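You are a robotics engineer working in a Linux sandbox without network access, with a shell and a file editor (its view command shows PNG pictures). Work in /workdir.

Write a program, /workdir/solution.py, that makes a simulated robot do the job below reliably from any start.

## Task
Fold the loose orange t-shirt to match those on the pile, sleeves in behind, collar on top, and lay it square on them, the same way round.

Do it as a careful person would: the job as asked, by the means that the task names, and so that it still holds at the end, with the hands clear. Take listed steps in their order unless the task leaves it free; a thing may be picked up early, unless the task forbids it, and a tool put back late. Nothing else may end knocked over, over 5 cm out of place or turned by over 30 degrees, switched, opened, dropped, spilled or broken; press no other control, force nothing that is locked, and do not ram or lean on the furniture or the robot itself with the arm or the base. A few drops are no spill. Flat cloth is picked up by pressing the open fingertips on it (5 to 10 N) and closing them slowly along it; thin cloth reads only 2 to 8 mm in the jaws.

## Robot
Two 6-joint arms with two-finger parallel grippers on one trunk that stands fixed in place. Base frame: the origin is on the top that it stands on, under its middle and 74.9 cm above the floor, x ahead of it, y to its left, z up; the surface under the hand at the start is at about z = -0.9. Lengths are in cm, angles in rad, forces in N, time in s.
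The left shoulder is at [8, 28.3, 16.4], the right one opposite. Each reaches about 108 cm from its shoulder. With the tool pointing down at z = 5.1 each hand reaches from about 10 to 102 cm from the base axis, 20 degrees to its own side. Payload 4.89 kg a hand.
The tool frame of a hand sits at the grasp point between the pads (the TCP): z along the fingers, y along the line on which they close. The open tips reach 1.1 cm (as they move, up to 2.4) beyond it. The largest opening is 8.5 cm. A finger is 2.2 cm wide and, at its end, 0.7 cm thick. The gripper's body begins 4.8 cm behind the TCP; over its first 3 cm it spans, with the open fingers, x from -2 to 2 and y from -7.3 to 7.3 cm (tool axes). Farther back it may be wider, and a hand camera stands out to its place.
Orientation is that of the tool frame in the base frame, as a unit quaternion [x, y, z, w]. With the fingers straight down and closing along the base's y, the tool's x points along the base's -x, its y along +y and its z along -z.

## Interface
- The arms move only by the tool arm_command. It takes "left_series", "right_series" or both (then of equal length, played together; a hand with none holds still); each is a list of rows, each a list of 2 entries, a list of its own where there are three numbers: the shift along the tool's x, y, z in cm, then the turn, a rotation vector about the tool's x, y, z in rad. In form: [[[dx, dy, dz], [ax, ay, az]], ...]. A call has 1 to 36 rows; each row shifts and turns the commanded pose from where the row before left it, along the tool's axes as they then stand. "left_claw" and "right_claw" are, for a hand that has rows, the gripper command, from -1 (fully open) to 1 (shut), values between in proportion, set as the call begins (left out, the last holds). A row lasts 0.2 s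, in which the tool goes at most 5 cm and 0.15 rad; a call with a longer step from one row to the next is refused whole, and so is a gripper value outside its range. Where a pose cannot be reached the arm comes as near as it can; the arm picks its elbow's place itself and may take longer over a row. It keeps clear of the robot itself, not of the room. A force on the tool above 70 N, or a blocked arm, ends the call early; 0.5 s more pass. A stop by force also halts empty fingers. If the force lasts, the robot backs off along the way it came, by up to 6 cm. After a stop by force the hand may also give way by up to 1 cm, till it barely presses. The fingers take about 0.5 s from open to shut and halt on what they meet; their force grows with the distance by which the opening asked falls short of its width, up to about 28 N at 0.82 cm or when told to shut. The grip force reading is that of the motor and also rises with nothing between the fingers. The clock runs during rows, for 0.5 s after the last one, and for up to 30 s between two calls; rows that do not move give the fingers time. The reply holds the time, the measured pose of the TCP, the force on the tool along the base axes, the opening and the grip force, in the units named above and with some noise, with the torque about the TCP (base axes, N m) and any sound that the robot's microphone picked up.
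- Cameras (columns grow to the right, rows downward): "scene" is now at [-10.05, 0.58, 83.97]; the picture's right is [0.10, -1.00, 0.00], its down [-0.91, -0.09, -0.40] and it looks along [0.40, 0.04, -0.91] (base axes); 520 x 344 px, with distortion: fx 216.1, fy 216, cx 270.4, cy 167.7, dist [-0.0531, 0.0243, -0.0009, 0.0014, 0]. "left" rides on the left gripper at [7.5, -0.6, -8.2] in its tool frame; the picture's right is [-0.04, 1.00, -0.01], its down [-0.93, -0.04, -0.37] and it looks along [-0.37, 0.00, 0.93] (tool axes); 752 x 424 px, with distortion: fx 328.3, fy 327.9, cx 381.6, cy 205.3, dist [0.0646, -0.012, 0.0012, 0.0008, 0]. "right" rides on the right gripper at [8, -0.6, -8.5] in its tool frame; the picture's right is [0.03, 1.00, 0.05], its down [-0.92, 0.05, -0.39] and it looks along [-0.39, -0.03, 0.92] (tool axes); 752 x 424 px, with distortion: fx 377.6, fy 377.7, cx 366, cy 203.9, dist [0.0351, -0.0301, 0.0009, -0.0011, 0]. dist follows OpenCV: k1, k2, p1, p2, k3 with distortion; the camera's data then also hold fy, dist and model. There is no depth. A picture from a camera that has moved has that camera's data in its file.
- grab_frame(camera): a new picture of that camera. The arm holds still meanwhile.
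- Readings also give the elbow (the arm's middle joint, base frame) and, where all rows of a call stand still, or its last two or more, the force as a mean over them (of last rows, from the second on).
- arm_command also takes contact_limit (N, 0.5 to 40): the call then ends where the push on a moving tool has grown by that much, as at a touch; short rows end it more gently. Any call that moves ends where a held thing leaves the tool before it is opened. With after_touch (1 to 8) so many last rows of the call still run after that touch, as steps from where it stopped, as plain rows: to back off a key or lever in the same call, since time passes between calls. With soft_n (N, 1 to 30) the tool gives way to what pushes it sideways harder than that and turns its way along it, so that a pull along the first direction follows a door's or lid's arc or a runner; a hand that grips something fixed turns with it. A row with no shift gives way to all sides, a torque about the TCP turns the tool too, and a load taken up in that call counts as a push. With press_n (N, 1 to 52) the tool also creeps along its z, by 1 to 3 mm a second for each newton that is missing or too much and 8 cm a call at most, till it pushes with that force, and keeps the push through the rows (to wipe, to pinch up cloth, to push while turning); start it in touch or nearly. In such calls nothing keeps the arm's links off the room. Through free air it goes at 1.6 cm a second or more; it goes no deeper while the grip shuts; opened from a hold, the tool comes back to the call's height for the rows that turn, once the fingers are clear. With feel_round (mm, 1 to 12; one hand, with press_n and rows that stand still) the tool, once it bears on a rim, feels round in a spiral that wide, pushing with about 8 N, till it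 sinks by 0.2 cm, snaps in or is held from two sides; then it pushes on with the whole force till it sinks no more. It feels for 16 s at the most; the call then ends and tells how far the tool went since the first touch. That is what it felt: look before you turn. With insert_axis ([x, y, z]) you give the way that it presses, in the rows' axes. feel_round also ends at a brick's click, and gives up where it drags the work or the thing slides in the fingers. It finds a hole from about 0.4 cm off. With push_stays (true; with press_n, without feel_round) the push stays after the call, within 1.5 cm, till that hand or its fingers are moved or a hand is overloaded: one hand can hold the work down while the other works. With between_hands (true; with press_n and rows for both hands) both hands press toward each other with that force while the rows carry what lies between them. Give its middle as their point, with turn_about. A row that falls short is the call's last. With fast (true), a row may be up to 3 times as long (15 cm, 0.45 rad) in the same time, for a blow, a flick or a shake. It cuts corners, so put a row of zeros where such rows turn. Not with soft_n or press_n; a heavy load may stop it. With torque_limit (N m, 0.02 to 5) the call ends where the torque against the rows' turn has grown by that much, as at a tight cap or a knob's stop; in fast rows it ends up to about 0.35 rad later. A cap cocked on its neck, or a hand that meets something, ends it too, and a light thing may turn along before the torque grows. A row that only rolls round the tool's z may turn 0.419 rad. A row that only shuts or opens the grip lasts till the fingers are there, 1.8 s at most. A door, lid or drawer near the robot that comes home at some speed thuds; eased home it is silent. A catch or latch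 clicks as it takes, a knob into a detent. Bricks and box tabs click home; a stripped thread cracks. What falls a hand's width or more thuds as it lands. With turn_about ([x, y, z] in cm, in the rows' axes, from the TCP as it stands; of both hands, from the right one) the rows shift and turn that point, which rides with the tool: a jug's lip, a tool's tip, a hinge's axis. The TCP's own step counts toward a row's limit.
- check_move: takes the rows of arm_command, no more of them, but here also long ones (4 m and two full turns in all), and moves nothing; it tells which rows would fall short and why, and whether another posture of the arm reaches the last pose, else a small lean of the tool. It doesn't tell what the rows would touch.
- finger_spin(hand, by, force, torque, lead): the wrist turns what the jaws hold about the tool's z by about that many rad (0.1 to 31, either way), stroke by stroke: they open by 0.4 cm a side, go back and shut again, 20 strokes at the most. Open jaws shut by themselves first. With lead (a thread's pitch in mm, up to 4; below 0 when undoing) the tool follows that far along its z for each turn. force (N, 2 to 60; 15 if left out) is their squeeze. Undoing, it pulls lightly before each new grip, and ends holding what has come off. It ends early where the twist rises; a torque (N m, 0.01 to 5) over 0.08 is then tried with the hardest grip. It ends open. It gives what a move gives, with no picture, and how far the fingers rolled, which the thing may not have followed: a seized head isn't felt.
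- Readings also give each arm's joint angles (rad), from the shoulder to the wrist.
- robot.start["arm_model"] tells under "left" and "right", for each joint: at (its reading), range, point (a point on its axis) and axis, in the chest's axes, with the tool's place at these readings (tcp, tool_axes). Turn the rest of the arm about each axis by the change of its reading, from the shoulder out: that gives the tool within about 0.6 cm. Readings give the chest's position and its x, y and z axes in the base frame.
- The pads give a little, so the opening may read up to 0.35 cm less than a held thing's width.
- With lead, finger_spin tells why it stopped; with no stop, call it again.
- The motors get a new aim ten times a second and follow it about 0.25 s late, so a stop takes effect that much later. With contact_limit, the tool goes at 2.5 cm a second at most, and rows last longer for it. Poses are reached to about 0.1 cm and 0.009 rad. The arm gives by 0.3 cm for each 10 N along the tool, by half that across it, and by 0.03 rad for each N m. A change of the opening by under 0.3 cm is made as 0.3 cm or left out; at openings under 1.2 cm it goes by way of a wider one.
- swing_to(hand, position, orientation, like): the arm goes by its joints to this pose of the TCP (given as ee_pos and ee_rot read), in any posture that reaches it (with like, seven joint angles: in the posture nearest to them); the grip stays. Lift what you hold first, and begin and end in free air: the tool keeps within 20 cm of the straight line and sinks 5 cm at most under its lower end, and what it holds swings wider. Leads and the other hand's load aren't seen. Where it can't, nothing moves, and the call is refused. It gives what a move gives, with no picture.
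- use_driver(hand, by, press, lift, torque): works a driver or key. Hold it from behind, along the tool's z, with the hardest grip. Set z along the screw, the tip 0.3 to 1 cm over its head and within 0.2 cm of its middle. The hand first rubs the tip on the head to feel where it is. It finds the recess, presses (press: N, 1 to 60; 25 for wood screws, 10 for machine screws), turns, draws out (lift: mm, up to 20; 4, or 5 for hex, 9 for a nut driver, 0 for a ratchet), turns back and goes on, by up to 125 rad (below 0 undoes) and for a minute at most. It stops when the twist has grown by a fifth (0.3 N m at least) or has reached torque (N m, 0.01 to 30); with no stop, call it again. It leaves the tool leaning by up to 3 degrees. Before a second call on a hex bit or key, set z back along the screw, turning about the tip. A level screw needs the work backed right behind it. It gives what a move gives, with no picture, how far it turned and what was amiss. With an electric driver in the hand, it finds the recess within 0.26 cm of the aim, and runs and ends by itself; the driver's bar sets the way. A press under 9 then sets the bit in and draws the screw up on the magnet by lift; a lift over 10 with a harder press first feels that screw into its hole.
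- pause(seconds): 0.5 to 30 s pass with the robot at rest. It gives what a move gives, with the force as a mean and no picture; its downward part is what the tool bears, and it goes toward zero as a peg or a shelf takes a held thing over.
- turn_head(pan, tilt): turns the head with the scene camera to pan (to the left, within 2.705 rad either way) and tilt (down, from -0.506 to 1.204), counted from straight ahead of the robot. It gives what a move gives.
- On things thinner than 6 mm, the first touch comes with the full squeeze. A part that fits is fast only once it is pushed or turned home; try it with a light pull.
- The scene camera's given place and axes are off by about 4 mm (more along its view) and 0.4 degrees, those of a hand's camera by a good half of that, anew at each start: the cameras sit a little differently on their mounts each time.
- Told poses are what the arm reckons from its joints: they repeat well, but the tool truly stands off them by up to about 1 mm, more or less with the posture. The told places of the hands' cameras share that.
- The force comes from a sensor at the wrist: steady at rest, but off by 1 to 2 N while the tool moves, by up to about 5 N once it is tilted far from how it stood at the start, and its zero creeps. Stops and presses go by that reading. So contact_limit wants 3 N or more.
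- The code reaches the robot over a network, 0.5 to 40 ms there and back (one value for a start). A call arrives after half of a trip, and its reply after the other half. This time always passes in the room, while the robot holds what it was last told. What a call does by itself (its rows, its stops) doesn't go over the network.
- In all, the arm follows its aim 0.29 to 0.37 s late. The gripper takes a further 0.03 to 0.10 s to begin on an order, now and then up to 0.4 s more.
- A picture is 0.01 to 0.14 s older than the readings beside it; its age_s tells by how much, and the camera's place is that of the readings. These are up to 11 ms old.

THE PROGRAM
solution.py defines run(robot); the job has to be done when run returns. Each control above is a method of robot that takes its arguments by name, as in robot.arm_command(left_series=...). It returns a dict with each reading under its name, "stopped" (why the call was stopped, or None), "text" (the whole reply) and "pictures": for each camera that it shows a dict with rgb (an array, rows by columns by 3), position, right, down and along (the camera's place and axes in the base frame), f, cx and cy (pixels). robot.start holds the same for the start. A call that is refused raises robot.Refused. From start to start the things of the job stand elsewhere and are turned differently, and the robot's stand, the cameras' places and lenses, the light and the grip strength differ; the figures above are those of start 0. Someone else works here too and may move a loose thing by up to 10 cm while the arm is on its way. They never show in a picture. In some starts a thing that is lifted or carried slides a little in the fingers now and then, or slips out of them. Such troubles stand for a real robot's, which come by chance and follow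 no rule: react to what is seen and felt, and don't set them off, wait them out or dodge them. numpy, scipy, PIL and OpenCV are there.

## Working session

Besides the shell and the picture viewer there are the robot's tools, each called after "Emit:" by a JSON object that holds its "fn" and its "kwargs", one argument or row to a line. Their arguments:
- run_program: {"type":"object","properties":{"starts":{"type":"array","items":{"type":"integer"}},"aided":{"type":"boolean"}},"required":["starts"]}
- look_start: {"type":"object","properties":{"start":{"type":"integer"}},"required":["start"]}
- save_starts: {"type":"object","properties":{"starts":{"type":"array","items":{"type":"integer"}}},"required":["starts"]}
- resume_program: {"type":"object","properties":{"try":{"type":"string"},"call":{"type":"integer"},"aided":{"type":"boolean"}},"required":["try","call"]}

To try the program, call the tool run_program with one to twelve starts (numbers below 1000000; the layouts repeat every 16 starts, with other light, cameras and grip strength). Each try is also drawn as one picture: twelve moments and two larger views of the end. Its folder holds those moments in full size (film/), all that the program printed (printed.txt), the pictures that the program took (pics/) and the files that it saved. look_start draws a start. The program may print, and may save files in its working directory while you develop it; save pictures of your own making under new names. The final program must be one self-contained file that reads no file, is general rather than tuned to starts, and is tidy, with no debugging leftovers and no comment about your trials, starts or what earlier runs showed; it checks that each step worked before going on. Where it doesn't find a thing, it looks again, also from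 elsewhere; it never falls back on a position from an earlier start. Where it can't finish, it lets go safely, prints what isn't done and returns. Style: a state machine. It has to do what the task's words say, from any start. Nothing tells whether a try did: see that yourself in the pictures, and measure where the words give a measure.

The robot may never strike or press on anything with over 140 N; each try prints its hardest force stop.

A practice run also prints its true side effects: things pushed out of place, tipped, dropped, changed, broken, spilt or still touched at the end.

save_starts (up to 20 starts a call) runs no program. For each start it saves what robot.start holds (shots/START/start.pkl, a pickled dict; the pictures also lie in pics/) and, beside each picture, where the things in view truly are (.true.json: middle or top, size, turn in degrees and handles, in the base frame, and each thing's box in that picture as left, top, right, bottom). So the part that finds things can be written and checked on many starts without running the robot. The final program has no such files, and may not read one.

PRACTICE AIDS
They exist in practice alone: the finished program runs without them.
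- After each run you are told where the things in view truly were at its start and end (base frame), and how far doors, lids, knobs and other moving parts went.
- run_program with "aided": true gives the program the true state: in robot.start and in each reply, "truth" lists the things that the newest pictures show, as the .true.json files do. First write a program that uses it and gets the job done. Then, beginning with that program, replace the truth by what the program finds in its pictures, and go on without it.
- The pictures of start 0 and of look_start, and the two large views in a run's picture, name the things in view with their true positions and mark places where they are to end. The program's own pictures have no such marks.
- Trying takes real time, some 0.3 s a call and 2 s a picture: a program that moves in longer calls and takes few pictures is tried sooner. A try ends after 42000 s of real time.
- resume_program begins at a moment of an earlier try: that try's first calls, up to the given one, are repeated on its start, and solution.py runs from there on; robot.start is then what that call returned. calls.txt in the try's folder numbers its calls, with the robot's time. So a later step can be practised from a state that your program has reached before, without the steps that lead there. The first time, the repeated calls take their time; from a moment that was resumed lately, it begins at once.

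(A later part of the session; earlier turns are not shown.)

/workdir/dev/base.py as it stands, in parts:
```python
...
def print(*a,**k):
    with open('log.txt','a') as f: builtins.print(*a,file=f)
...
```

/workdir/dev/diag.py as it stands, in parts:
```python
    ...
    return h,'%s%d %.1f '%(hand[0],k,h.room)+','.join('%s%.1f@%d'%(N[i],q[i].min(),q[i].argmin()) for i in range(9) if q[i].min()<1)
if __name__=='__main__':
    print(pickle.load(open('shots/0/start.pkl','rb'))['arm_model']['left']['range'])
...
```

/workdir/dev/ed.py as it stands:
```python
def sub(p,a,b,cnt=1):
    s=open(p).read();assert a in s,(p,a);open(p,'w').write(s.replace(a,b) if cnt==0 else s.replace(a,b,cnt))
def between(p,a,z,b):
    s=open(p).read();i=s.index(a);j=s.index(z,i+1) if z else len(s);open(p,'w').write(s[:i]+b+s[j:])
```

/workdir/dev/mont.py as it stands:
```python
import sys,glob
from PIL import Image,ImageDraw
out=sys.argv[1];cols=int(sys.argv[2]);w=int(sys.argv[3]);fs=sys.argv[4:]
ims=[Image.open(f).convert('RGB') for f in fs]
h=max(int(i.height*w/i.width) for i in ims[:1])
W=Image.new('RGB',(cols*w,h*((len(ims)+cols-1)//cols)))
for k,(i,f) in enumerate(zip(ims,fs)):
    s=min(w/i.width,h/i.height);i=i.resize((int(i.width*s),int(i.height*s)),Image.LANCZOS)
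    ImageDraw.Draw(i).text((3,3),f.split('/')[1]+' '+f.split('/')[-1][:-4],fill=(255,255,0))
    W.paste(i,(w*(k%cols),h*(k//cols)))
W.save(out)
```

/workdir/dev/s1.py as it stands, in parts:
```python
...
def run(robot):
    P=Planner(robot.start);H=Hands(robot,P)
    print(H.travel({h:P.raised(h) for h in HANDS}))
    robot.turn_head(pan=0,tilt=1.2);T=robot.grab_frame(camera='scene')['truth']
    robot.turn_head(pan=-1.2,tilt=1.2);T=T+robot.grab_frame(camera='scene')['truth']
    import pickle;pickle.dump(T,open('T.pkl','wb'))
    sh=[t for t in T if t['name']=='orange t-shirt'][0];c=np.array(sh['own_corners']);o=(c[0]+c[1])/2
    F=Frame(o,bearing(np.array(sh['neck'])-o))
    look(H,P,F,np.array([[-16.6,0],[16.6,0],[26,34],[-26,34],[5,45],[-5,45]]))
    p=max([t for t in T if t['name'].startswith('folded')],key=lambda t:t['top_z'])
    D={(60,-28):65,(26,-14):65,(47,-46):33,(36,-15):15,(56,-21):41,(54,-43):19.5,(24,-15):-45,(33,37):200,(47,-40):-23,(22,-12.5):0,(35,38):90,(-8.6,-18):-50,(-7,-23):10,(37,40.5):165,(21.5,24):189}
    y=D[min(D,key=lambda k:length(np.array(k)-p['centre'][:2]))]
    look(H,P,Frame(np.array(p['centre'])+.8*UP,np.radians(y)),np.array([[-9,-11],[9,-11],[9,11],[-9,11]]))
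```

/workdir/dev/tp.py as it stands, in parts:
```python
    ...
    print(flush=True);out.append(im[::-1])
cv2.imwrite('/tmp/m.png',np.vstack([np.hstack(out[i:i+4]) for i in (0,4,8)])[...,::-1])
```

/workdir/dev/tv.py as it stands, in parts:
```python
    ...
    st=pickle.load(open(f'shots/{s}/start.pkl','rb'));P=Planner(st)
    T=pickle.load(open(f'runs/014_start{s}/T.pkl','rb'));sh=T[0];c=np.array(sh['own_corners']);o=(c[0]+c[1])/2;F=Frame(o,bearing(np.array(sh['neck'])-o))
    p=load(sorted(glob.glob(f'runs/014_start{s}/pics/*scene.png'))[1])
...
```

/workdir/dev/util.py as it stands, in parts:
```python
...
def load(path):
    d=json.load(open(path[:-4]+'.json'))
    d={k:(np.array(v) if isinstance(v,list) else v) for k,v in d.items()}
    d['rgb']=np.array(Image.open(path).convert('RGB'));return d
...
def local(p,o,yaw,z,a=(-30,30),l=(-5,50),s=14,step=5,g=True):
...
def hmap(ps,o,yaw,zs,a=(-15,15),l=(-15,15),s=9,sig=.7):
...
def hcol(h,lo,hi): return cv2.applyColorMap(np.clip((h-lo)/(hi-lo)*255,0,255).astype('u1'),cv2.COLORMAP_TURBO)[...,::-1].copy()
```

```bash
cd /workdir && cat > dev/stages.py <<'E'
"""stages.py RUN [starts]: orthophotos of each measured stage"""
import sys,glob,os;sys.path.insert(0,'dev')
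from util import *
run=sys.argv[1];S=sys.argv[2:] or sorted((d.split('start')[1] for d in glob.glob(f'runs/{run}_start*')),key=int)
def stages(d):
    R=pickle.load(open(d+'/rec.pkl','rb'));out=[];pics=[]
    for r in R:
        if r['kind']=='pic' and r['cam']!='scene': pics.append(r)
        if r['kind']=='MEASURE': out.append((r,[f"{d}/pics/{p['n']:03d}_{p['cam']}.png" for p in pics[-2:]],pics[-1]['truth']))
    return out
if __name__=='__main__':
  rows=[];s=6
  for st in S:
    d=f'runs/{run}_start{st}';ims=[];Q=None;small=[]
    for r,fs,T in stages(d):
        p=load(fs[-1]);n=r['shape']
        if n.startswith('HALF'): ims.append(local(p,r['o'],r['yaw'],r['o'][2]+.8,(-27,12) if n=='HALF-' else (-12,27),(-4,50),s))
        if n=='STRIP': ims.append(local(p,r['o'],r['yaw'],r['o'][2]+1,(-12,12),(-4,50),s))
        if n=='PACKET': small.append(local(p,r['o'],r['yaw'],r['o'][2]+2,(-13,13),(20,47),s))
        if n=='PILE':
            if Q is None: Q=r
            else: small.append(local(p,Q['o'],Q['yaw'],Q['o'][2]+7.3,(-13,13),(20,47),s))
    small=(small[:1]+small[-1:]+[np.zeros((27*s,26*s,3),'u1')]*2)[:2]
    im=np.hstack(ims+[np.vstack(small)]);W=np.zeros((54*s,90*s,3),'u1');W[:,:min(im.shape[1],90*s)]=im[:,:90*s]
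    cv2.putText(W,str(st),(20,300),0,.8,(255,255,255),2);rows.append(W)
  rows+=[rows[0]*0]*(-len(rows)%3)
  cv2.imwrite('/tmp/m.png',np.vstack([np.hstack(rows[i:i+3]) for i in range(0,len(rows),3)])[...,::-1])
E
ls runs/015_start1/pics | head -20 | tr '\n' ' '; python dev/stages.py 015; for s in 0 1 2 3 4 6 7 8 10 11 13 15; do echo $s $(grep -h "GRIP" runs/015_start$s/log.txt | cut -c13-) $(grep -c CHECK runs/015_start$s/log.txt) $(tail -1 runs/015_start$s/log.txt | cut -c1-6); done
```

```text
000_left.json 000_left.png 000_right.json 000_right.png 000_scene.json 000_scene.png 004_scene.json 004_scene.png 009_left.json 009_left.png 011_left.json 011_left.png 019_scene.json 019_scene.png 033_scene.json 033_scene.png 037_left.json 037_left.png 040_left.json 040_left.png 0 [(0.52, 2.05), (0.39, 2.12)] [(0.36, 2.07), (0.31, 2.01)] 0 [ 608]
1 [(0.43, 2.45), (0.36, 2.49)] [(0.25, 2.64), (0.22, 2.6)] [(0.29, 3.11), (0.25, 3.3)] [(0.5, 3.08)] 0 [1274]
2 [(0.4, 2.6), (0.35, 2.71)] [(0.24, 2.62), (0.35, 2.54)] [(0.53, 2.83), (0.44, 2.93)] [(0.84, 3.26)] 0 [1715]
3 [(0.52, 2.52), (0.32, 2.28)] [(0.2, 2.32), (0.0, 3.18)] 0 [ 729]
4 [(0.43, 2.8), (0.43, 2.91)] [(0.32, 2.89), (0.32, 2.81)] [(0.4, 3.04), (0.43, 3.0)] [(0.76, 3.34)] 0 [1716]
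6 [(0.59, 3.12), (0.43, 2.9)] [(0.31, 2.97), (0.37, 2.83)] [(0.4, 3.38), (0.47, 3.34)] [(0.59, 3.37)] 0 [1540]
7 [(0.4, 2.88), (0.43, 2.98)] [(0.28, 2.79), (0.28, 2.88)] [(0.4, 3.09), (0.37, 3.34)] [(0.81, 3.51)] 0 [1624]
8 [(0.44, 1.96), (0.36, 1.84)] [(0.24, 2.04), (0.24, 2.14)] [(0.28, 2.5), (0.24, 2.96)] [(0.36, 3.44)] 0 [1347]
10 [(0.46, 2.48), (0.53, 2.27)] [(0.23, 2.32), (0.3, 2.33)] [(0.65, 2.51), (0.42, 2.58)] [(0.68, 2.83)] 0 [1644]
11 [(0.63, 2.18), (0.36, 2.27)] [(0.33, 2.06), (0.33, 2.19)] [(0.75, 2.47), (0.6, 2.38)] [(0.63, 2.79)] 0 [1538]
13 [(0.48, 2.81), (0.31, 2.75)] [(0.36, 2.82), (0.36, 2.72)] [(0.45, 3.09), (0.48, 2.96)] [(0.64, 3.46)] 0 [1788]
15 [(0.51, 2.81), (0.48, 3.03)] [(0.32, 2.8), (0.35, 2.83)] [(0.61, 3.15), (0.4, 3.1)] [(0.51, 3.3)] 0 [1557]Traceback (most recent call last):
  File "/workdir/dev/stages.py", line 16, in <module>
    p=load(fs[-1]);n=r['shape']
  File "/workdir/dev/util.py", line 4, in load
    d=json.load(open(path[:-4]+'.json'))
                ~~~~^^^^^^^^^^^^^^^^^^^
FileNotFoundError: [Errno 2] No such file or directory: 'runs/015_start0/pics/010_left.json'
```

View /tmp/m.png

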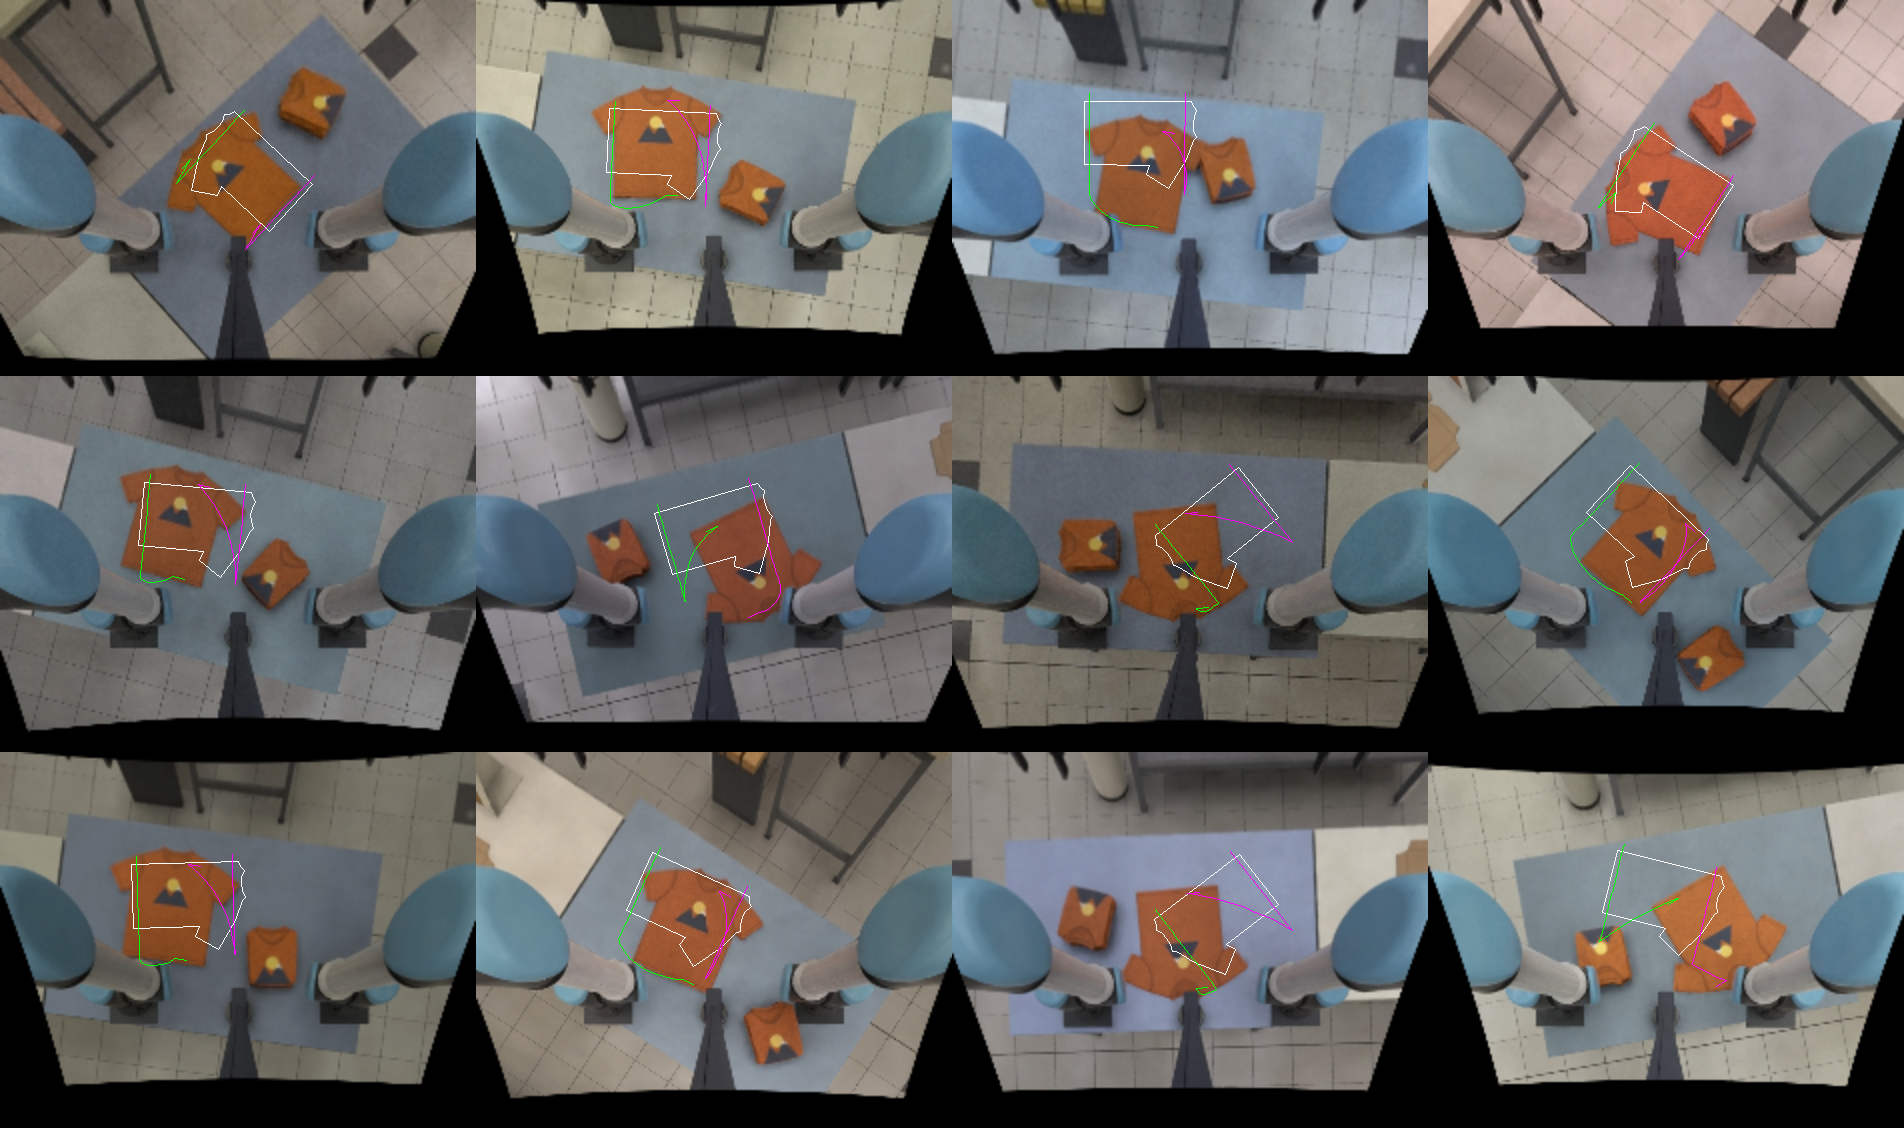

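```bash
cd /workdir && python - <<'E'
import sys;sys.path.insert(0,'dev')
from ed import *
between('dev/stages.py','def stages','if __name__','''def stages(d):
    R=pickle.load(open(d+'/rec.pkl','rb'));out=[];k=0
    F=sorted(glob.glob(d+'/pics/*.png'))[3:]
    for r in R:
        if r['kind']=='pic': k+=1;T=r['truth']
        if r['kind']=='MEASURE': out.append((r,F[k-2:k],T))
    return out
''')
E
python dev/stages.py 015
```

```text
(no output)
```

View /tmp/m.png

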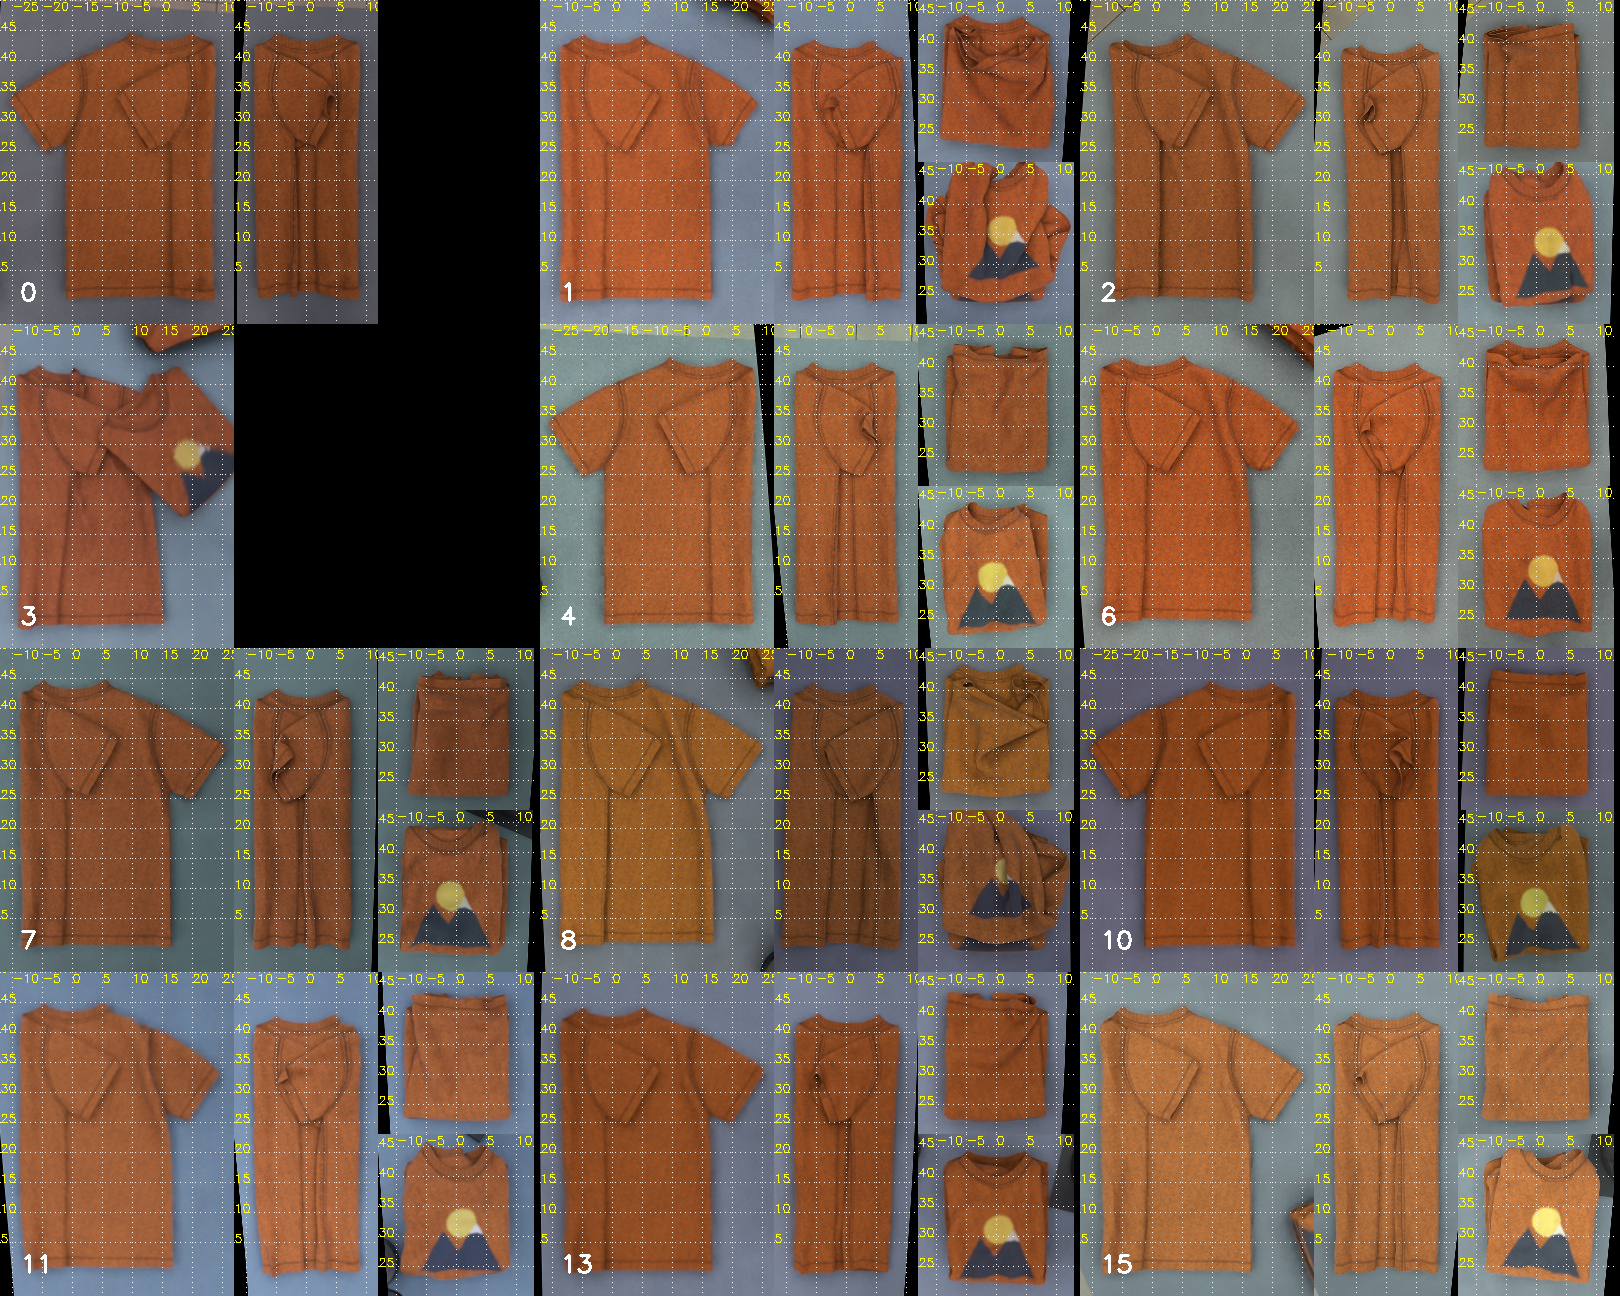

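```bash
cd /workdir && for s in 8 11; do awk '/STATE fold_hem/,/STATE release/' runs/015_start$s/log.txt | sed "s/'left_series'/L/;s/'right_series'/R/;s/'left_claw'/c/;s/, 'right_claw': [-0-9.]*//" | cut -c8-210 | tail -n +5; done; awk '/STATE stack/,/STATE smooth/' runs/015_start15/log.txt | sed "s/'left_series'/L/;s/'right_series'/R/;s/'left_claw'/c/;s/, 'right_claw': [-0-9.]*//" | cut -c8-150 | tail -n +12
```

```text
57 t=108 {L: 3, R: 3}  | l [28.15, 21.39, 4.54] F[0.8, 0.0, -0.6] w5.28 | r [19.64, 11.2, 4.45] F[0.0, 0.1, 1.2] w5.32 , tilt: [-0.002, 1.201]
58 t=109 {'contact_limit': 6, L: 4, R: 4}  | l [27.76, 20.74, 2.76] F[0.3, 0.3, -0.5] w5.28 | r [19.99, 11.47, 2.68] F[0.6, -0.2, 1.3] w5.32 , tilt: [-0.002, 1.201]
59 t=110 {'press_n': 7, L: 3, R: 3}  | l [27.54, 20.54, 2.09] F[0.4, 0.7, -0.9] w5.28 | r [19.98, 11.6, 2.41] F[0.5, 0.0, 0.6] w5.32 , tilt: [-0.002, 1.201]
60 pic scene
61 t=111 {'press_n': 6, L: 1, c: -0.06, R: 1}  | l [27.79, 20.25, 2.26] F[0.0, 0.4, -1.0] w4.48 | r [20.36, 11.24, 2.53] F[-0.4, 0.1, 0.6] w4.52 , tilt: [-0.002, 1.201]
62 t=112 {'press_n': 6, L: 1, c: 0.13, R: 1}  | l [28.14, 20.02, 2.34] F[-0.2, 0.7, -1.3] w3.69 | r [20.67, 11.04, 2.62] F[-0.3, 0.5, 0.9] w3.72 , tilt: [-0.002, 1.201]
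63 t=114 {'press_n': 6, L: 1, c: 0.32, R: 1}  | l [28.37, 19.71, 2.25] F[0.4, 0.8, -1.6] w2.68 | r [20.99, 10.81, 2.59] F[0.2, 0.3, 0.8] w2.64 , tilt: [-0.002, 1.201]
64 t=115 {'press_n': 6, L: 1, c: 0.51, R: 1}  | l [28.64, 19.3, 2.16] F[-0.3, 0.9, -0.4] w1.68 | r [21.3, 10.58, 2.52] F[0.0, 0.8, 1.0] w1.72 , tilt: [-0.002, 1.201]
65 t=116 {'press_n': 6, L: 1, c: 0.69, R: 1}  | l [28.85, 19.04, 2.02] F[-0.5, 1.7, 1.9] w1.08 | r [21.63, 10.4, 2.45] F[-0.3, 0.9, 0.8] w1.04 , tilt: [-0.002, 1.201]
66 t=118 {L: 1, c: 1.0, R: 1}  | l [28.85, 19.03, 2.5] F[0.2, 0.4, -0.8] w0.28 | r [21.61, 10.39, 2.96] F[-0.1, 0.2, 0.4] w0.24 , tilt: [-0.002, 1.201]
GRIP [(0.28, 2.5), (0.24, 2.96)]
67 t=123 {L: 22, R: 22}  | l [57.93, -4.94, 4.46] F[-1.4, 1.0, -0.9] w0.28 | r [50.47, -13.77, 4.3] F[-0.3, -1.0, 2.3] w0.24 , tilt: [-0.002, 1.201]
STATE release
57 t=108 {L: 3, R: 3}  | l [57.9, 24.22, 4.14] F[-0.9, 1.1, 0.0] w5.31 | r [67.43, 14.85, 4.23] F[0.6, 1.0, -0.1] w5.31 , tilt: [0.0, 1.201]
58 t=109 {'contact_limit': 6, L: 4, R: 4}  | l [58.27, 23.72, 2.46] F[-0.5, 0.8, -0.3] w5.31 | r [66.72, 15.27, 2.42] F[0.5, 1.1, 0.4] w5.31 , tilt: [0.0, 1.201]
59 t=111 {'press_n': 7, L: 3, R: 3}  | l [58.42, 23.61, 1.82] F[-0.8, 0.6, 1.0] w5.31 | r [66.55, 15.55, 1.82] F[1.5, 0.2, 3.3] w5.37 , tilt: [0.0, 1.201]
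60 pic scene
61 t=112 {'press_n': 6, L: 1, c: -0.06, R: 1}  | l [58.18, 23.39, 1.95] F[-0.1, 0.9, 0.7] w4.53 | r [66.22, 15.31, 1.96] F[1.4, 2.0, 2.5] w4.56 , tilt: [0.0, 1.201]
62 t=113 {'press_n': 6, L: 1, c: 0.13, R: 1}  | l [57.89, 23.04, 2.05] F[-0.5, 0.9, 0.2] w3.72 | r [65.94, 15.0, 2.08] F[1.2, 1.5, 2.6] w3.51 , tilt: [0.0, 1.201]
63 t=115 {'press_n': 6, L: 1, c: 0.32, R: 1}  | l [57.56, 22.8, 2.15] F[-0.3, 0.7, 0.4] w2.91 | r [65.67, 14.79, 2.09] F[1.4, 1.7, 4.1] w2.85 , tilt: [0.0, 1.201]
64 t=116 {'press_n': 6, L: 1, c: 0.51, R: 1}  | l [57.38, 22.51, 2.15] F[0.4, 0.6, 1.9] w1.92 | r [65.35, 14.52, 2.13] F[1.5, 1.7, 5.5] w2.04 , tilt: [0.0, 1.201]
65 t=118 {'press_n': 6, L: 1, c: 0.69, R: 1}  | l [57.15, 22.17, 2.16] F[0.0, 1.4, 4.0] w1.29 | r [65.13, 14.26, 2.17] F[1.6, 2.6, 5.5] w1.17 , tilt: [0.0, 1.201]
66 t=119 {L: 1, c: 1.0, R: 1}  | l [57.14, 22.17, 2.47] F[-0.1, 0.3, -0.1] w0.75 | r [65.02, 14.27, 2.38] F[0.4, 1.4, 0.1] w0.6 , tilt: [0.0, 1.201]
GRIP [(0.75, 2.47), (0.6, 2.38)]
67 t=124 {L: 22, R: 22}  | l [30.51, -4.56, 4.1] F[0.7, 1.1, 1.3] w0.72 | r [38.74, -12.77, 4.22] F[-0.1, 2.5, 1.4] w0.48 , tilt: [0.0, 1.201]
STATE release
88 t=156 {L: 3}  | l [50.28, -0.4, 4.96] F[0.0, -0.4, 0.8] w6.11 , tilt: [0.0, 1.201]
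89 t=157 {'contact_limit': 6, L: 4}  | l [50.3, -0.6, 3.22] F[-0.4, 0.1, 0.5] w6.11 , tilt: [0.0, 1.201]
90 t=158 {'press_n': 7, L: 3}  | l [50.3, -0.66, 2.58] F[0.1, 0.3, 1.0] w6.11 , tilt: [0.0, 1.201]
91 pic scene
92 t=159 {'press_n': 6, L: 1, c: -0.21}  | l [50.19, -1.07, 2.72] F[-0.2, 0.9, 1.5] w5.12 , tilt: [0.0, 1.201]
93 t=161 {'press_n': 6, L: 1, c: 0.02}  | l [50.11, -1.61, 2.95] F[0.1, 0.4, 1.6] w4.16 , tilt: [0.0, 1.201]
94 t=162 {'press_n': 6, L: 1, c: 0.24}  | l [50.0, -2.02, 2.92] F[-0.1, 1.0, 1.9] w3.17 , tilt: [0.0, 1.201]
95 t=164 {'press_n': 6, L: 1, c: 0.47}  | l [49.93, -2.51, 2.94] F[-0.1, 1.4, 3.3] w2.16 , tilt: [0.0, 1.201]
96 t=165 {'press_n': 6, L: 1, c: 0.69}  | l [49.74, -3.0, 2.96] F[0.4, 1.2, 3.5] w1.2 , tilt: [0.0, 1.201]
97 t=167 {L: 1, c: 1.0}  | l [49.73, -3.06, 3.3] F[-0.1, 0.2, 1.0] w0.51 , tilt: [0.0, 1.201]
GRIP [(0.51, 3.3)]
98 t=171 {L: 17}  | l [46.06, -18.93, 29.34] F[0.1, -0.6, -0.1] w0.51 , tilt: [0.0, 1.201]
100 t=176 {L: 24, R: 24}  | l [12.04, 22.57, 28.2] F[-0.3, -0.5, -0.3] w0.45 | r [50.02, -33.04, 40.02] F[-0.1, -0.2, 0.6] w6.11 , tilt: [0.0, 
BEGIN 4.0 {'left': [[1.7, 0.0, 0.0], [1.7, 0.0, 0.0]]}
101 t=178 {L: 3}  | l [12.05, 22.57, 28.19] F[-0.2, -0.4, -0.1] w0.45 , tilt: [0.0, 1.201]
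102 pic scene
103 t=181 {L: 16}  | l [31.01, 25.41, 8.84] F[-1.3, -0.6, 0.5] w0.45 , tilt: [0.0, 1.201]
104 t=183 {L: 1, c: 0.18}  | l [29.5, 25.3, 8.86] F[0.2, -0.3, 0.1] w3.52 , tilt: [0.0, 1.201]
105 t=186 {L: 10}  | l [33.78, 26.06, 17.28] F[0.2, -0.2, 0.2] w3.52 , tilt: [0.0, 1.201]
STATE smooth
```

```bash
cd /workdir && ls runs/015_start3/film; python dev/mont.py /tmp/m.png 3 620 $(ls runs/015_start3/film/* | sed -n '3,8p') runs/014_start3/pics/000_right.png runs/014_start3/pics/015_left.png $(ls runs/015_start3/pics/*_left.png | sed -n 2p)
```

```text
00_0s.png
01_5s.png
02_16s.png
03_22s.png
04_23s.png
05_37s.png
06_43s.png
07_53s.png
08_60s.png
09_66s.png
10_76s.png
11_77s.png
```

View /tmp/m.png

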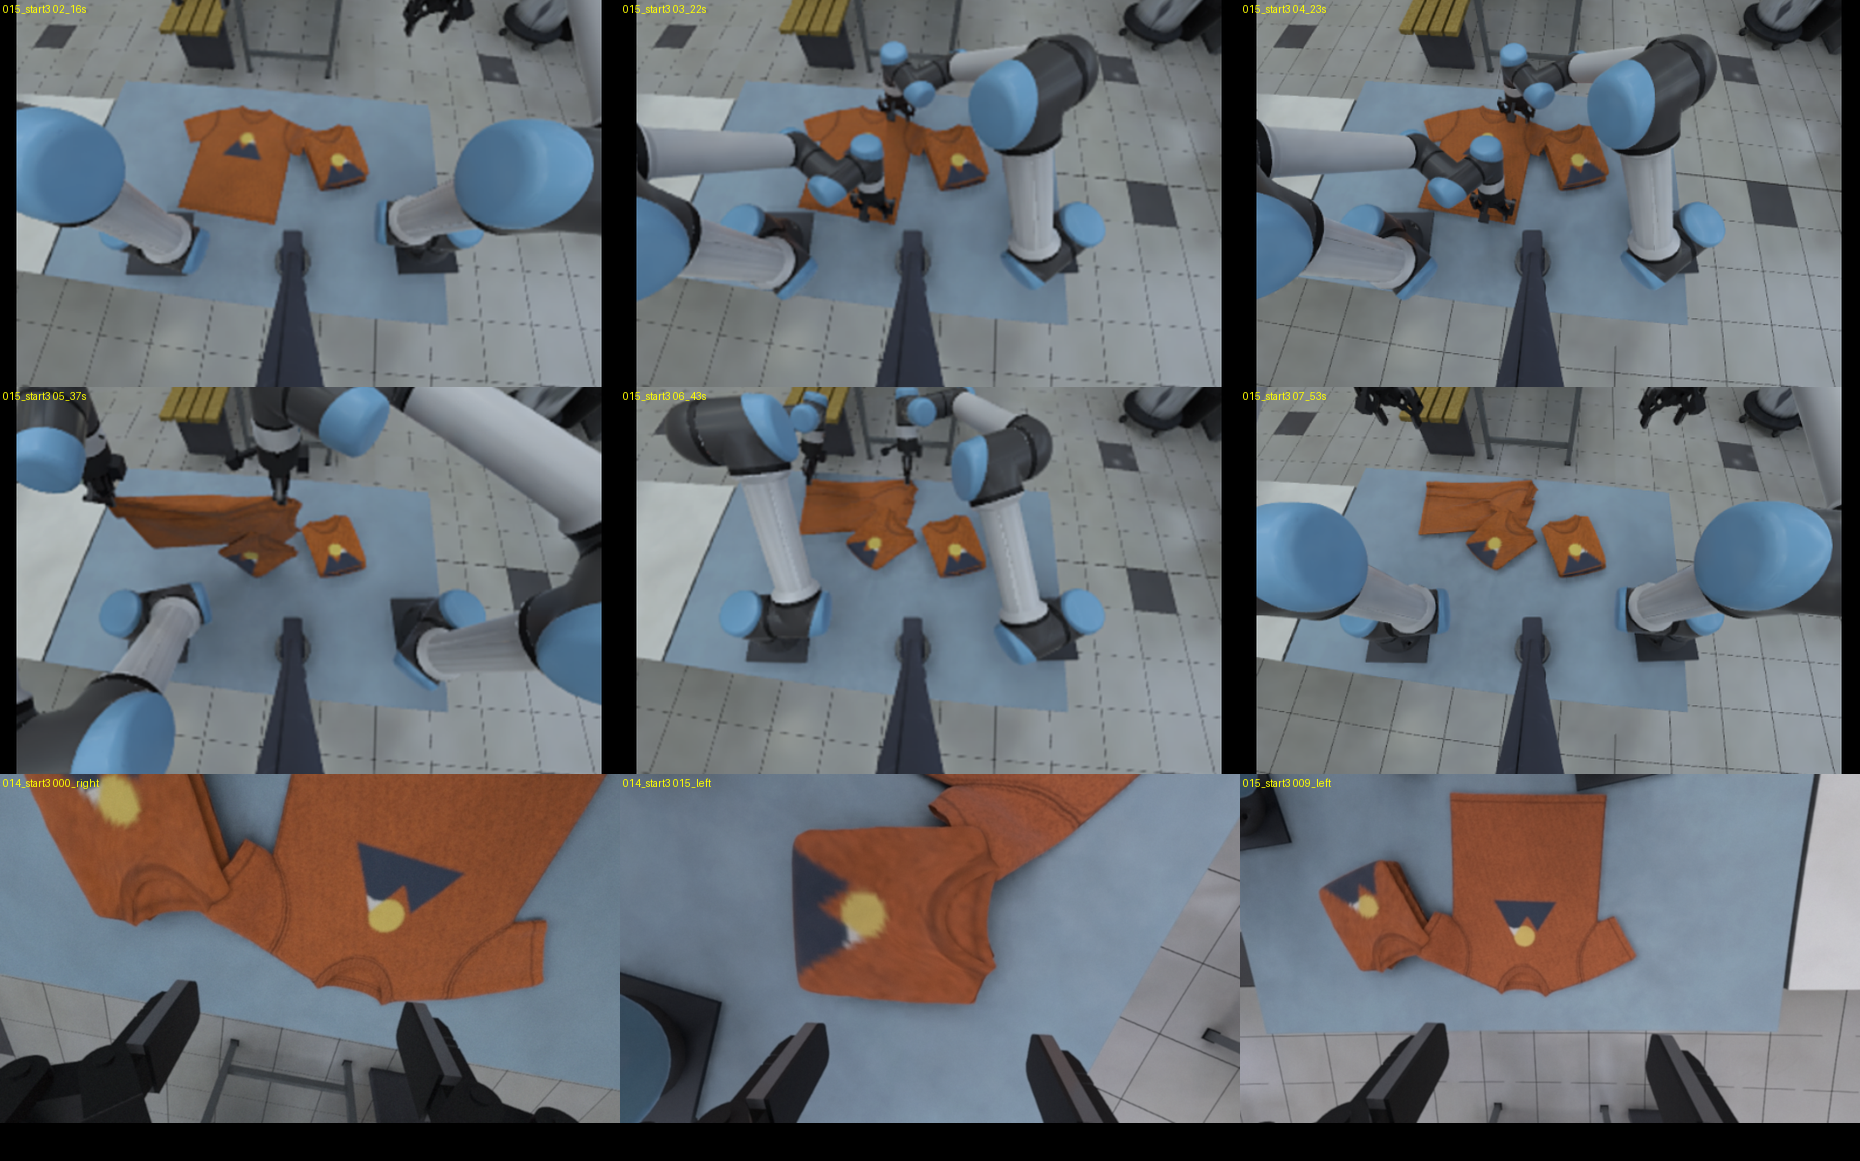

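```bash
cd /workdir && cat > dev/final.py <<'E'
"""final.py RUN [starts]: last look at the stack, with the pile outline and a height map"""
import sys;sys.path.insert(0,'dev')
from stages import *
half=[(7.6,23.4),(8.3,24.5),(8.85,34),(8.85,42.8),(6.6,43.8),(5.3,44.9),(2.7,43.8),(0,43.5)]
O=np.vstack([half,np.multiply(half,(-1,1))[::-1]]);rows=[];s=10
which=int(os.environ.get('W',-1))
for st in S:
    P=[x for x in stages(f'runs/{run}_start{st}') if x[0]['shape'] in('PILE','STACK')]
    if len(P)<2: continue
    Q=P[0][0];r,fs,T=P[which];ps=[load(f) for f in fs];z=Q['o'][2]+5.4
    h,c,im=hmap(ps,Q['o'],Q['yaw'],np.arange(z-1.5,z+5,.15),(-13,13),(20,48),s=s)
    im=local(ps[1],Q['o'],Q['yaw'],z+1.3,(-13,13),(20,48),s,g=False);im=np.uint8(np.clip(im*(190/np.median(im[90:190,50:210,0])),0,255))
    H=hcol(h,z-1,z+4.5)
    for x in (im,H): cv2.polylines(x,[np.int32(np.c_[O[:,0]+13,48-O[:,1]]*s)],True,(255,255,255))
    cv2.putText(im,str(st),(3,20),0,.7,(255,255,255),2);rows.append(np.hstack([im,H]))
    v=np.array([np.cos(Q['yaw']),np.sin(Q['yaw']),0]);A=np.array([[v[1],-v[0],0],v,[0,0,1]]);L=lambda p:((np.array(p)-Q['o'])@A.T-[0,0,5.4]).round(1).tolist()
    t=[t for t in T or [] if t['name']=='orange t-shirt']
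    if t: t=t[0];print(st,'top %.1f'%(t['top_z']-z),'centre',L(t['centre']),'neck',L(t['neck']),'corners',[c[:2] for c in L(t['corners'])])
rows+=[rows[0]*0]*(-len(rows)%3)
cv2.imwrite('/tmp/f.png',np.vstack([np.hstack(rows[i:i+3]) for i in range(0,len(rows),3)])[...,::-1])
E
python dev/final.py 015
cat > /tmp/acc.py <<'E'
import sys;sys.path.insert(0,'dev')
from stages import *
for st in S:
    out=[];z0=None
    for r,fs,T in stages(f'runs/{run}_start{st}'):
        t=[t for t in T if t['name']=='orange t-shirt']
        if r['shape']=='PILE' or not t: continue
        t=t[0];v=np.array([np.cos(r['yaw']),np.sin(r['yaw']),0]);A=np.array([[v[1],-v[0],0],v]);L=lambda p:((np.array(p)-r['o'])@A.T).round(1).tolist()
        if z0 is None: z0=t['own_corners'][0][2]
        out.append('%s z%.1f n%s h%s'%(r['shape'][:2],r['o'][2]-z0,L(t['neck']),L(t['own_corners'][:2])))
    print(st,*[o.replace(', ',',') for o in out])
E
python /tmp/acc.py 015
```

```text
1 top 4.8 centre [-0.5, 35.3, 1.7] neck [0.5, 43.2, 0.3] corners [[5.2, 47.4], [-11.4, 39.3], [-7.5, 25.4], [9.8, 28.5]]
2 top 4.0 centre [0.0, 34.1, 1.9] neck [-1.0, 45.2, 1.3] corners [[-8.2, 45.0], [-6.1, 23.5], [8.7, 25.6], [5.6, 46.0]]
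4 top 4.5 centre [-1.0, 32.0, 1.7] neck [1.3, 42.9, 2.6] corners [[-7.0, 41.8], [-8.0, 22.8], [8.3, 25.3], [4.1, 42.5]]
6 top 4.3 centre [0.3, 32.8, 1.9] neck [-0.7, 44.5, 1.6] corners [[-8.1, 43.7], [-8.4, 24.2], [8.6, 23.6], [7.0, 44.2]]
7 top 4.9 centre [-0.7, 33.2, 1.9] neck [-1.0, 43.9, 1.5] corners [[7.2, 44.9], [-8.1, 44.1], [-8.7, 24.3], [7.2, 23.7]]
8 top 5.4 centre [-0.6, 36.3, 2.3] neck [-5.9, 41.9, 1.4] corners [[-6.7, 48.5], [-9.0, 27.4], [7.0, 26.6], [10.6, 40.2]]
10 top 4.7 centre [-0.7, 32.8, 2.0] neck [-1.3, 43.4, 1.0] corners [[-9.1, 42.0], [-6.9, 22.4], [8.3, 23.9], [6.1, 44.4]]
11 top 4.3 centre [-0.4, 33.2, 2.2] neck [0.3, 44.8, 2.2] corners [[-5.0, 46.2], [-9.0, 24.3], [8.7, 24.6], [7.6, 43.7]]
13 top 4.1 centre [0.4, 31.6, 1.5] neck [0.6, 41.6, 0.6] corners [[6.9, 42.3], [-7.1, 41.7], [-7.7, 23.2], [8.0, 22.2]]
15 top 3.9 centre [0.5, 32.8, 1.8] neck [1.3, 42.0, 0.8] corners [[-4.8, 44.6], [-8.4, 24.4], [8.1, 22.8], [7.3, 44.3]]
0 FA z-0.5 n[-0.3,43.6] h[[-16.6,0.1],[16.6,0.3]] HA z-0.3 n[-0.3,43.7] h[[1.9,0.7],[-16.0,0.4]] ST z-0.3 n[-0.2,43.9] h[[2.1,1.1],[-2.2,1.4]]
1 FA z0.5 n[0.2,43.4] h[[-16.5,0.0],[16.8,-0.0]] HA z0.3 n[0.3,43.2] h[[16.2,0.4],[-1.4,0.5]] ST z0.8 n[-0.2,43.0] h[[4.3,0.6],[-1.9,0.6]] PA z1.0 n[-0.3,44.1] h[[5.1,41.4],[-3.3,42.3]]
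2 FA z-0.3 n[0.5,44.0] h[[-16.3,0.6],[17.0,0.5]] HA z0.0 n[0.3,43.1] h[[15.5,0.5],[0.7,1.1]] ST z0.5 n[0.7,42.4] h[[3.7,0.2],[0.4,0.4]] PA z0.3 n[-0.9,42.3] h[[1.0,43.3],[-1.6,43.4]]
3 FA z0.1 n[0.0,43.3] h[[-16.8,0.3],[16.3,0.2]] HA z0.3 n[-0.8,41.7] h[[14.5,0.1],[-2.3,-0.0]]
4 FA z0.1 n[-0.1,43.3] h[[-16.6,-0.3],[16.7,-0.1]] HA z0.5 n[-0.3,43.2] h[[1.7,0.2],[-16.1,-0.0]] ST z0.7 n[-0.8,42.6] h[[2.0,-0.0],[-1.8,0.0]] PA z0.5 n[-0.7,42.0] h[[2.7,43.2],[-1.6,43.7]]
6 FA z-0.5 n[-0.1,43.3] h[[-16.6,-0.1],[16.7,-0.1]] HA z0.4 n[0.5,43.8] h[[15.8,1.1],[-1.7,1.2]] ST z0.5 n[0.5,43.2] h[[2.9,1.2],[-1.9,0.8]] PA z0.5 n[0.0,43.6] h[[2.0,42.2],[-2.7,42.2]]
7 FA z0.0 n[-0.1,44.0] h[[-16.6,0.6],[16.6,0.6]] HA z-0.1 n[0.7,43.5] h[[16.9,0.6],[-1.0,0.7]] ST z0.6 n[0.5,42.8] h[[1.7,0.3],[-1.5,0.2]] PA z0.4 n[2.4,42.3] h[[4.2,43.1],[1.0,42.8]]
8 FA z0.6 n[0.2,44.0] h[[-16.5,0.5],[16.8,0.5]] HA z0.2 n[-0.0,43.8] h[[15.8,1.3],[-1.7,1.0]] ST z-0.1 n[-0.6,42.9] h[[4.3,0.1],[-3.5,0.2]] PA z1.2 n[-0.8,44.3] h[[4.3,42.6],[-4.2,41.6]]
10 FA z0.1 n[0.2,43.3] h[[-16.5,-0.2],[16.8,-0.1]] HA z0.2 n[-0.5,43.5] h[[1.5,0.4],[-16.5,0.3]] ST z0.4 n[-0.6,42.7] h[[1.7,-0.2],[-1.6,0.6]] PA z0.2 n[-0.4,42.5] h[[2.1,43.4],[-1.1,43.2]]
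11 FA z0.1 n[0.4,43.4] h[[-16.2,-0.0],[17.1,0.1]] HA z-0.4 n[0.5,44.2] h[[16.0,1.1],[-0.9,1.3]] ST z0.0 n[0.2,42.7] h[[3.2,0.6],[-0.2,0.2]] PA z-0.5 n[0.1,42.5] h[[3.0,43.5],[-2.0,43.9]]
13 FA z0.2 n[0.3,43.4] h[[-16.3,-0.0],[17.0,-0.0]] HA z0.6 n[0.3,43.3] h[[16.6,0.5],[-1.2,0.6]] ST z0.5 n[0.4,41.8] h[[0.7,0.3],[-2.1,-0.3]] PA z0.5 n[0.4,41.2] h[[0.4,43.7],[-3.1,43.5]]
15 FA z0.1 n[-0.1,43.3] h[[-16.5,-0.2],[16.8,0.1]] HA z0.1 n[-0.1,43.2] h[[16.1,0.4],[-2.0,0.6]] ST z0.5 n[-0.1,42.8] h[[2.3,0.7],[-2.2,0.4]] PA z0.3 n[-0.2,42.5] h[[2.9,43.5],[-2.7,43.1]]
```

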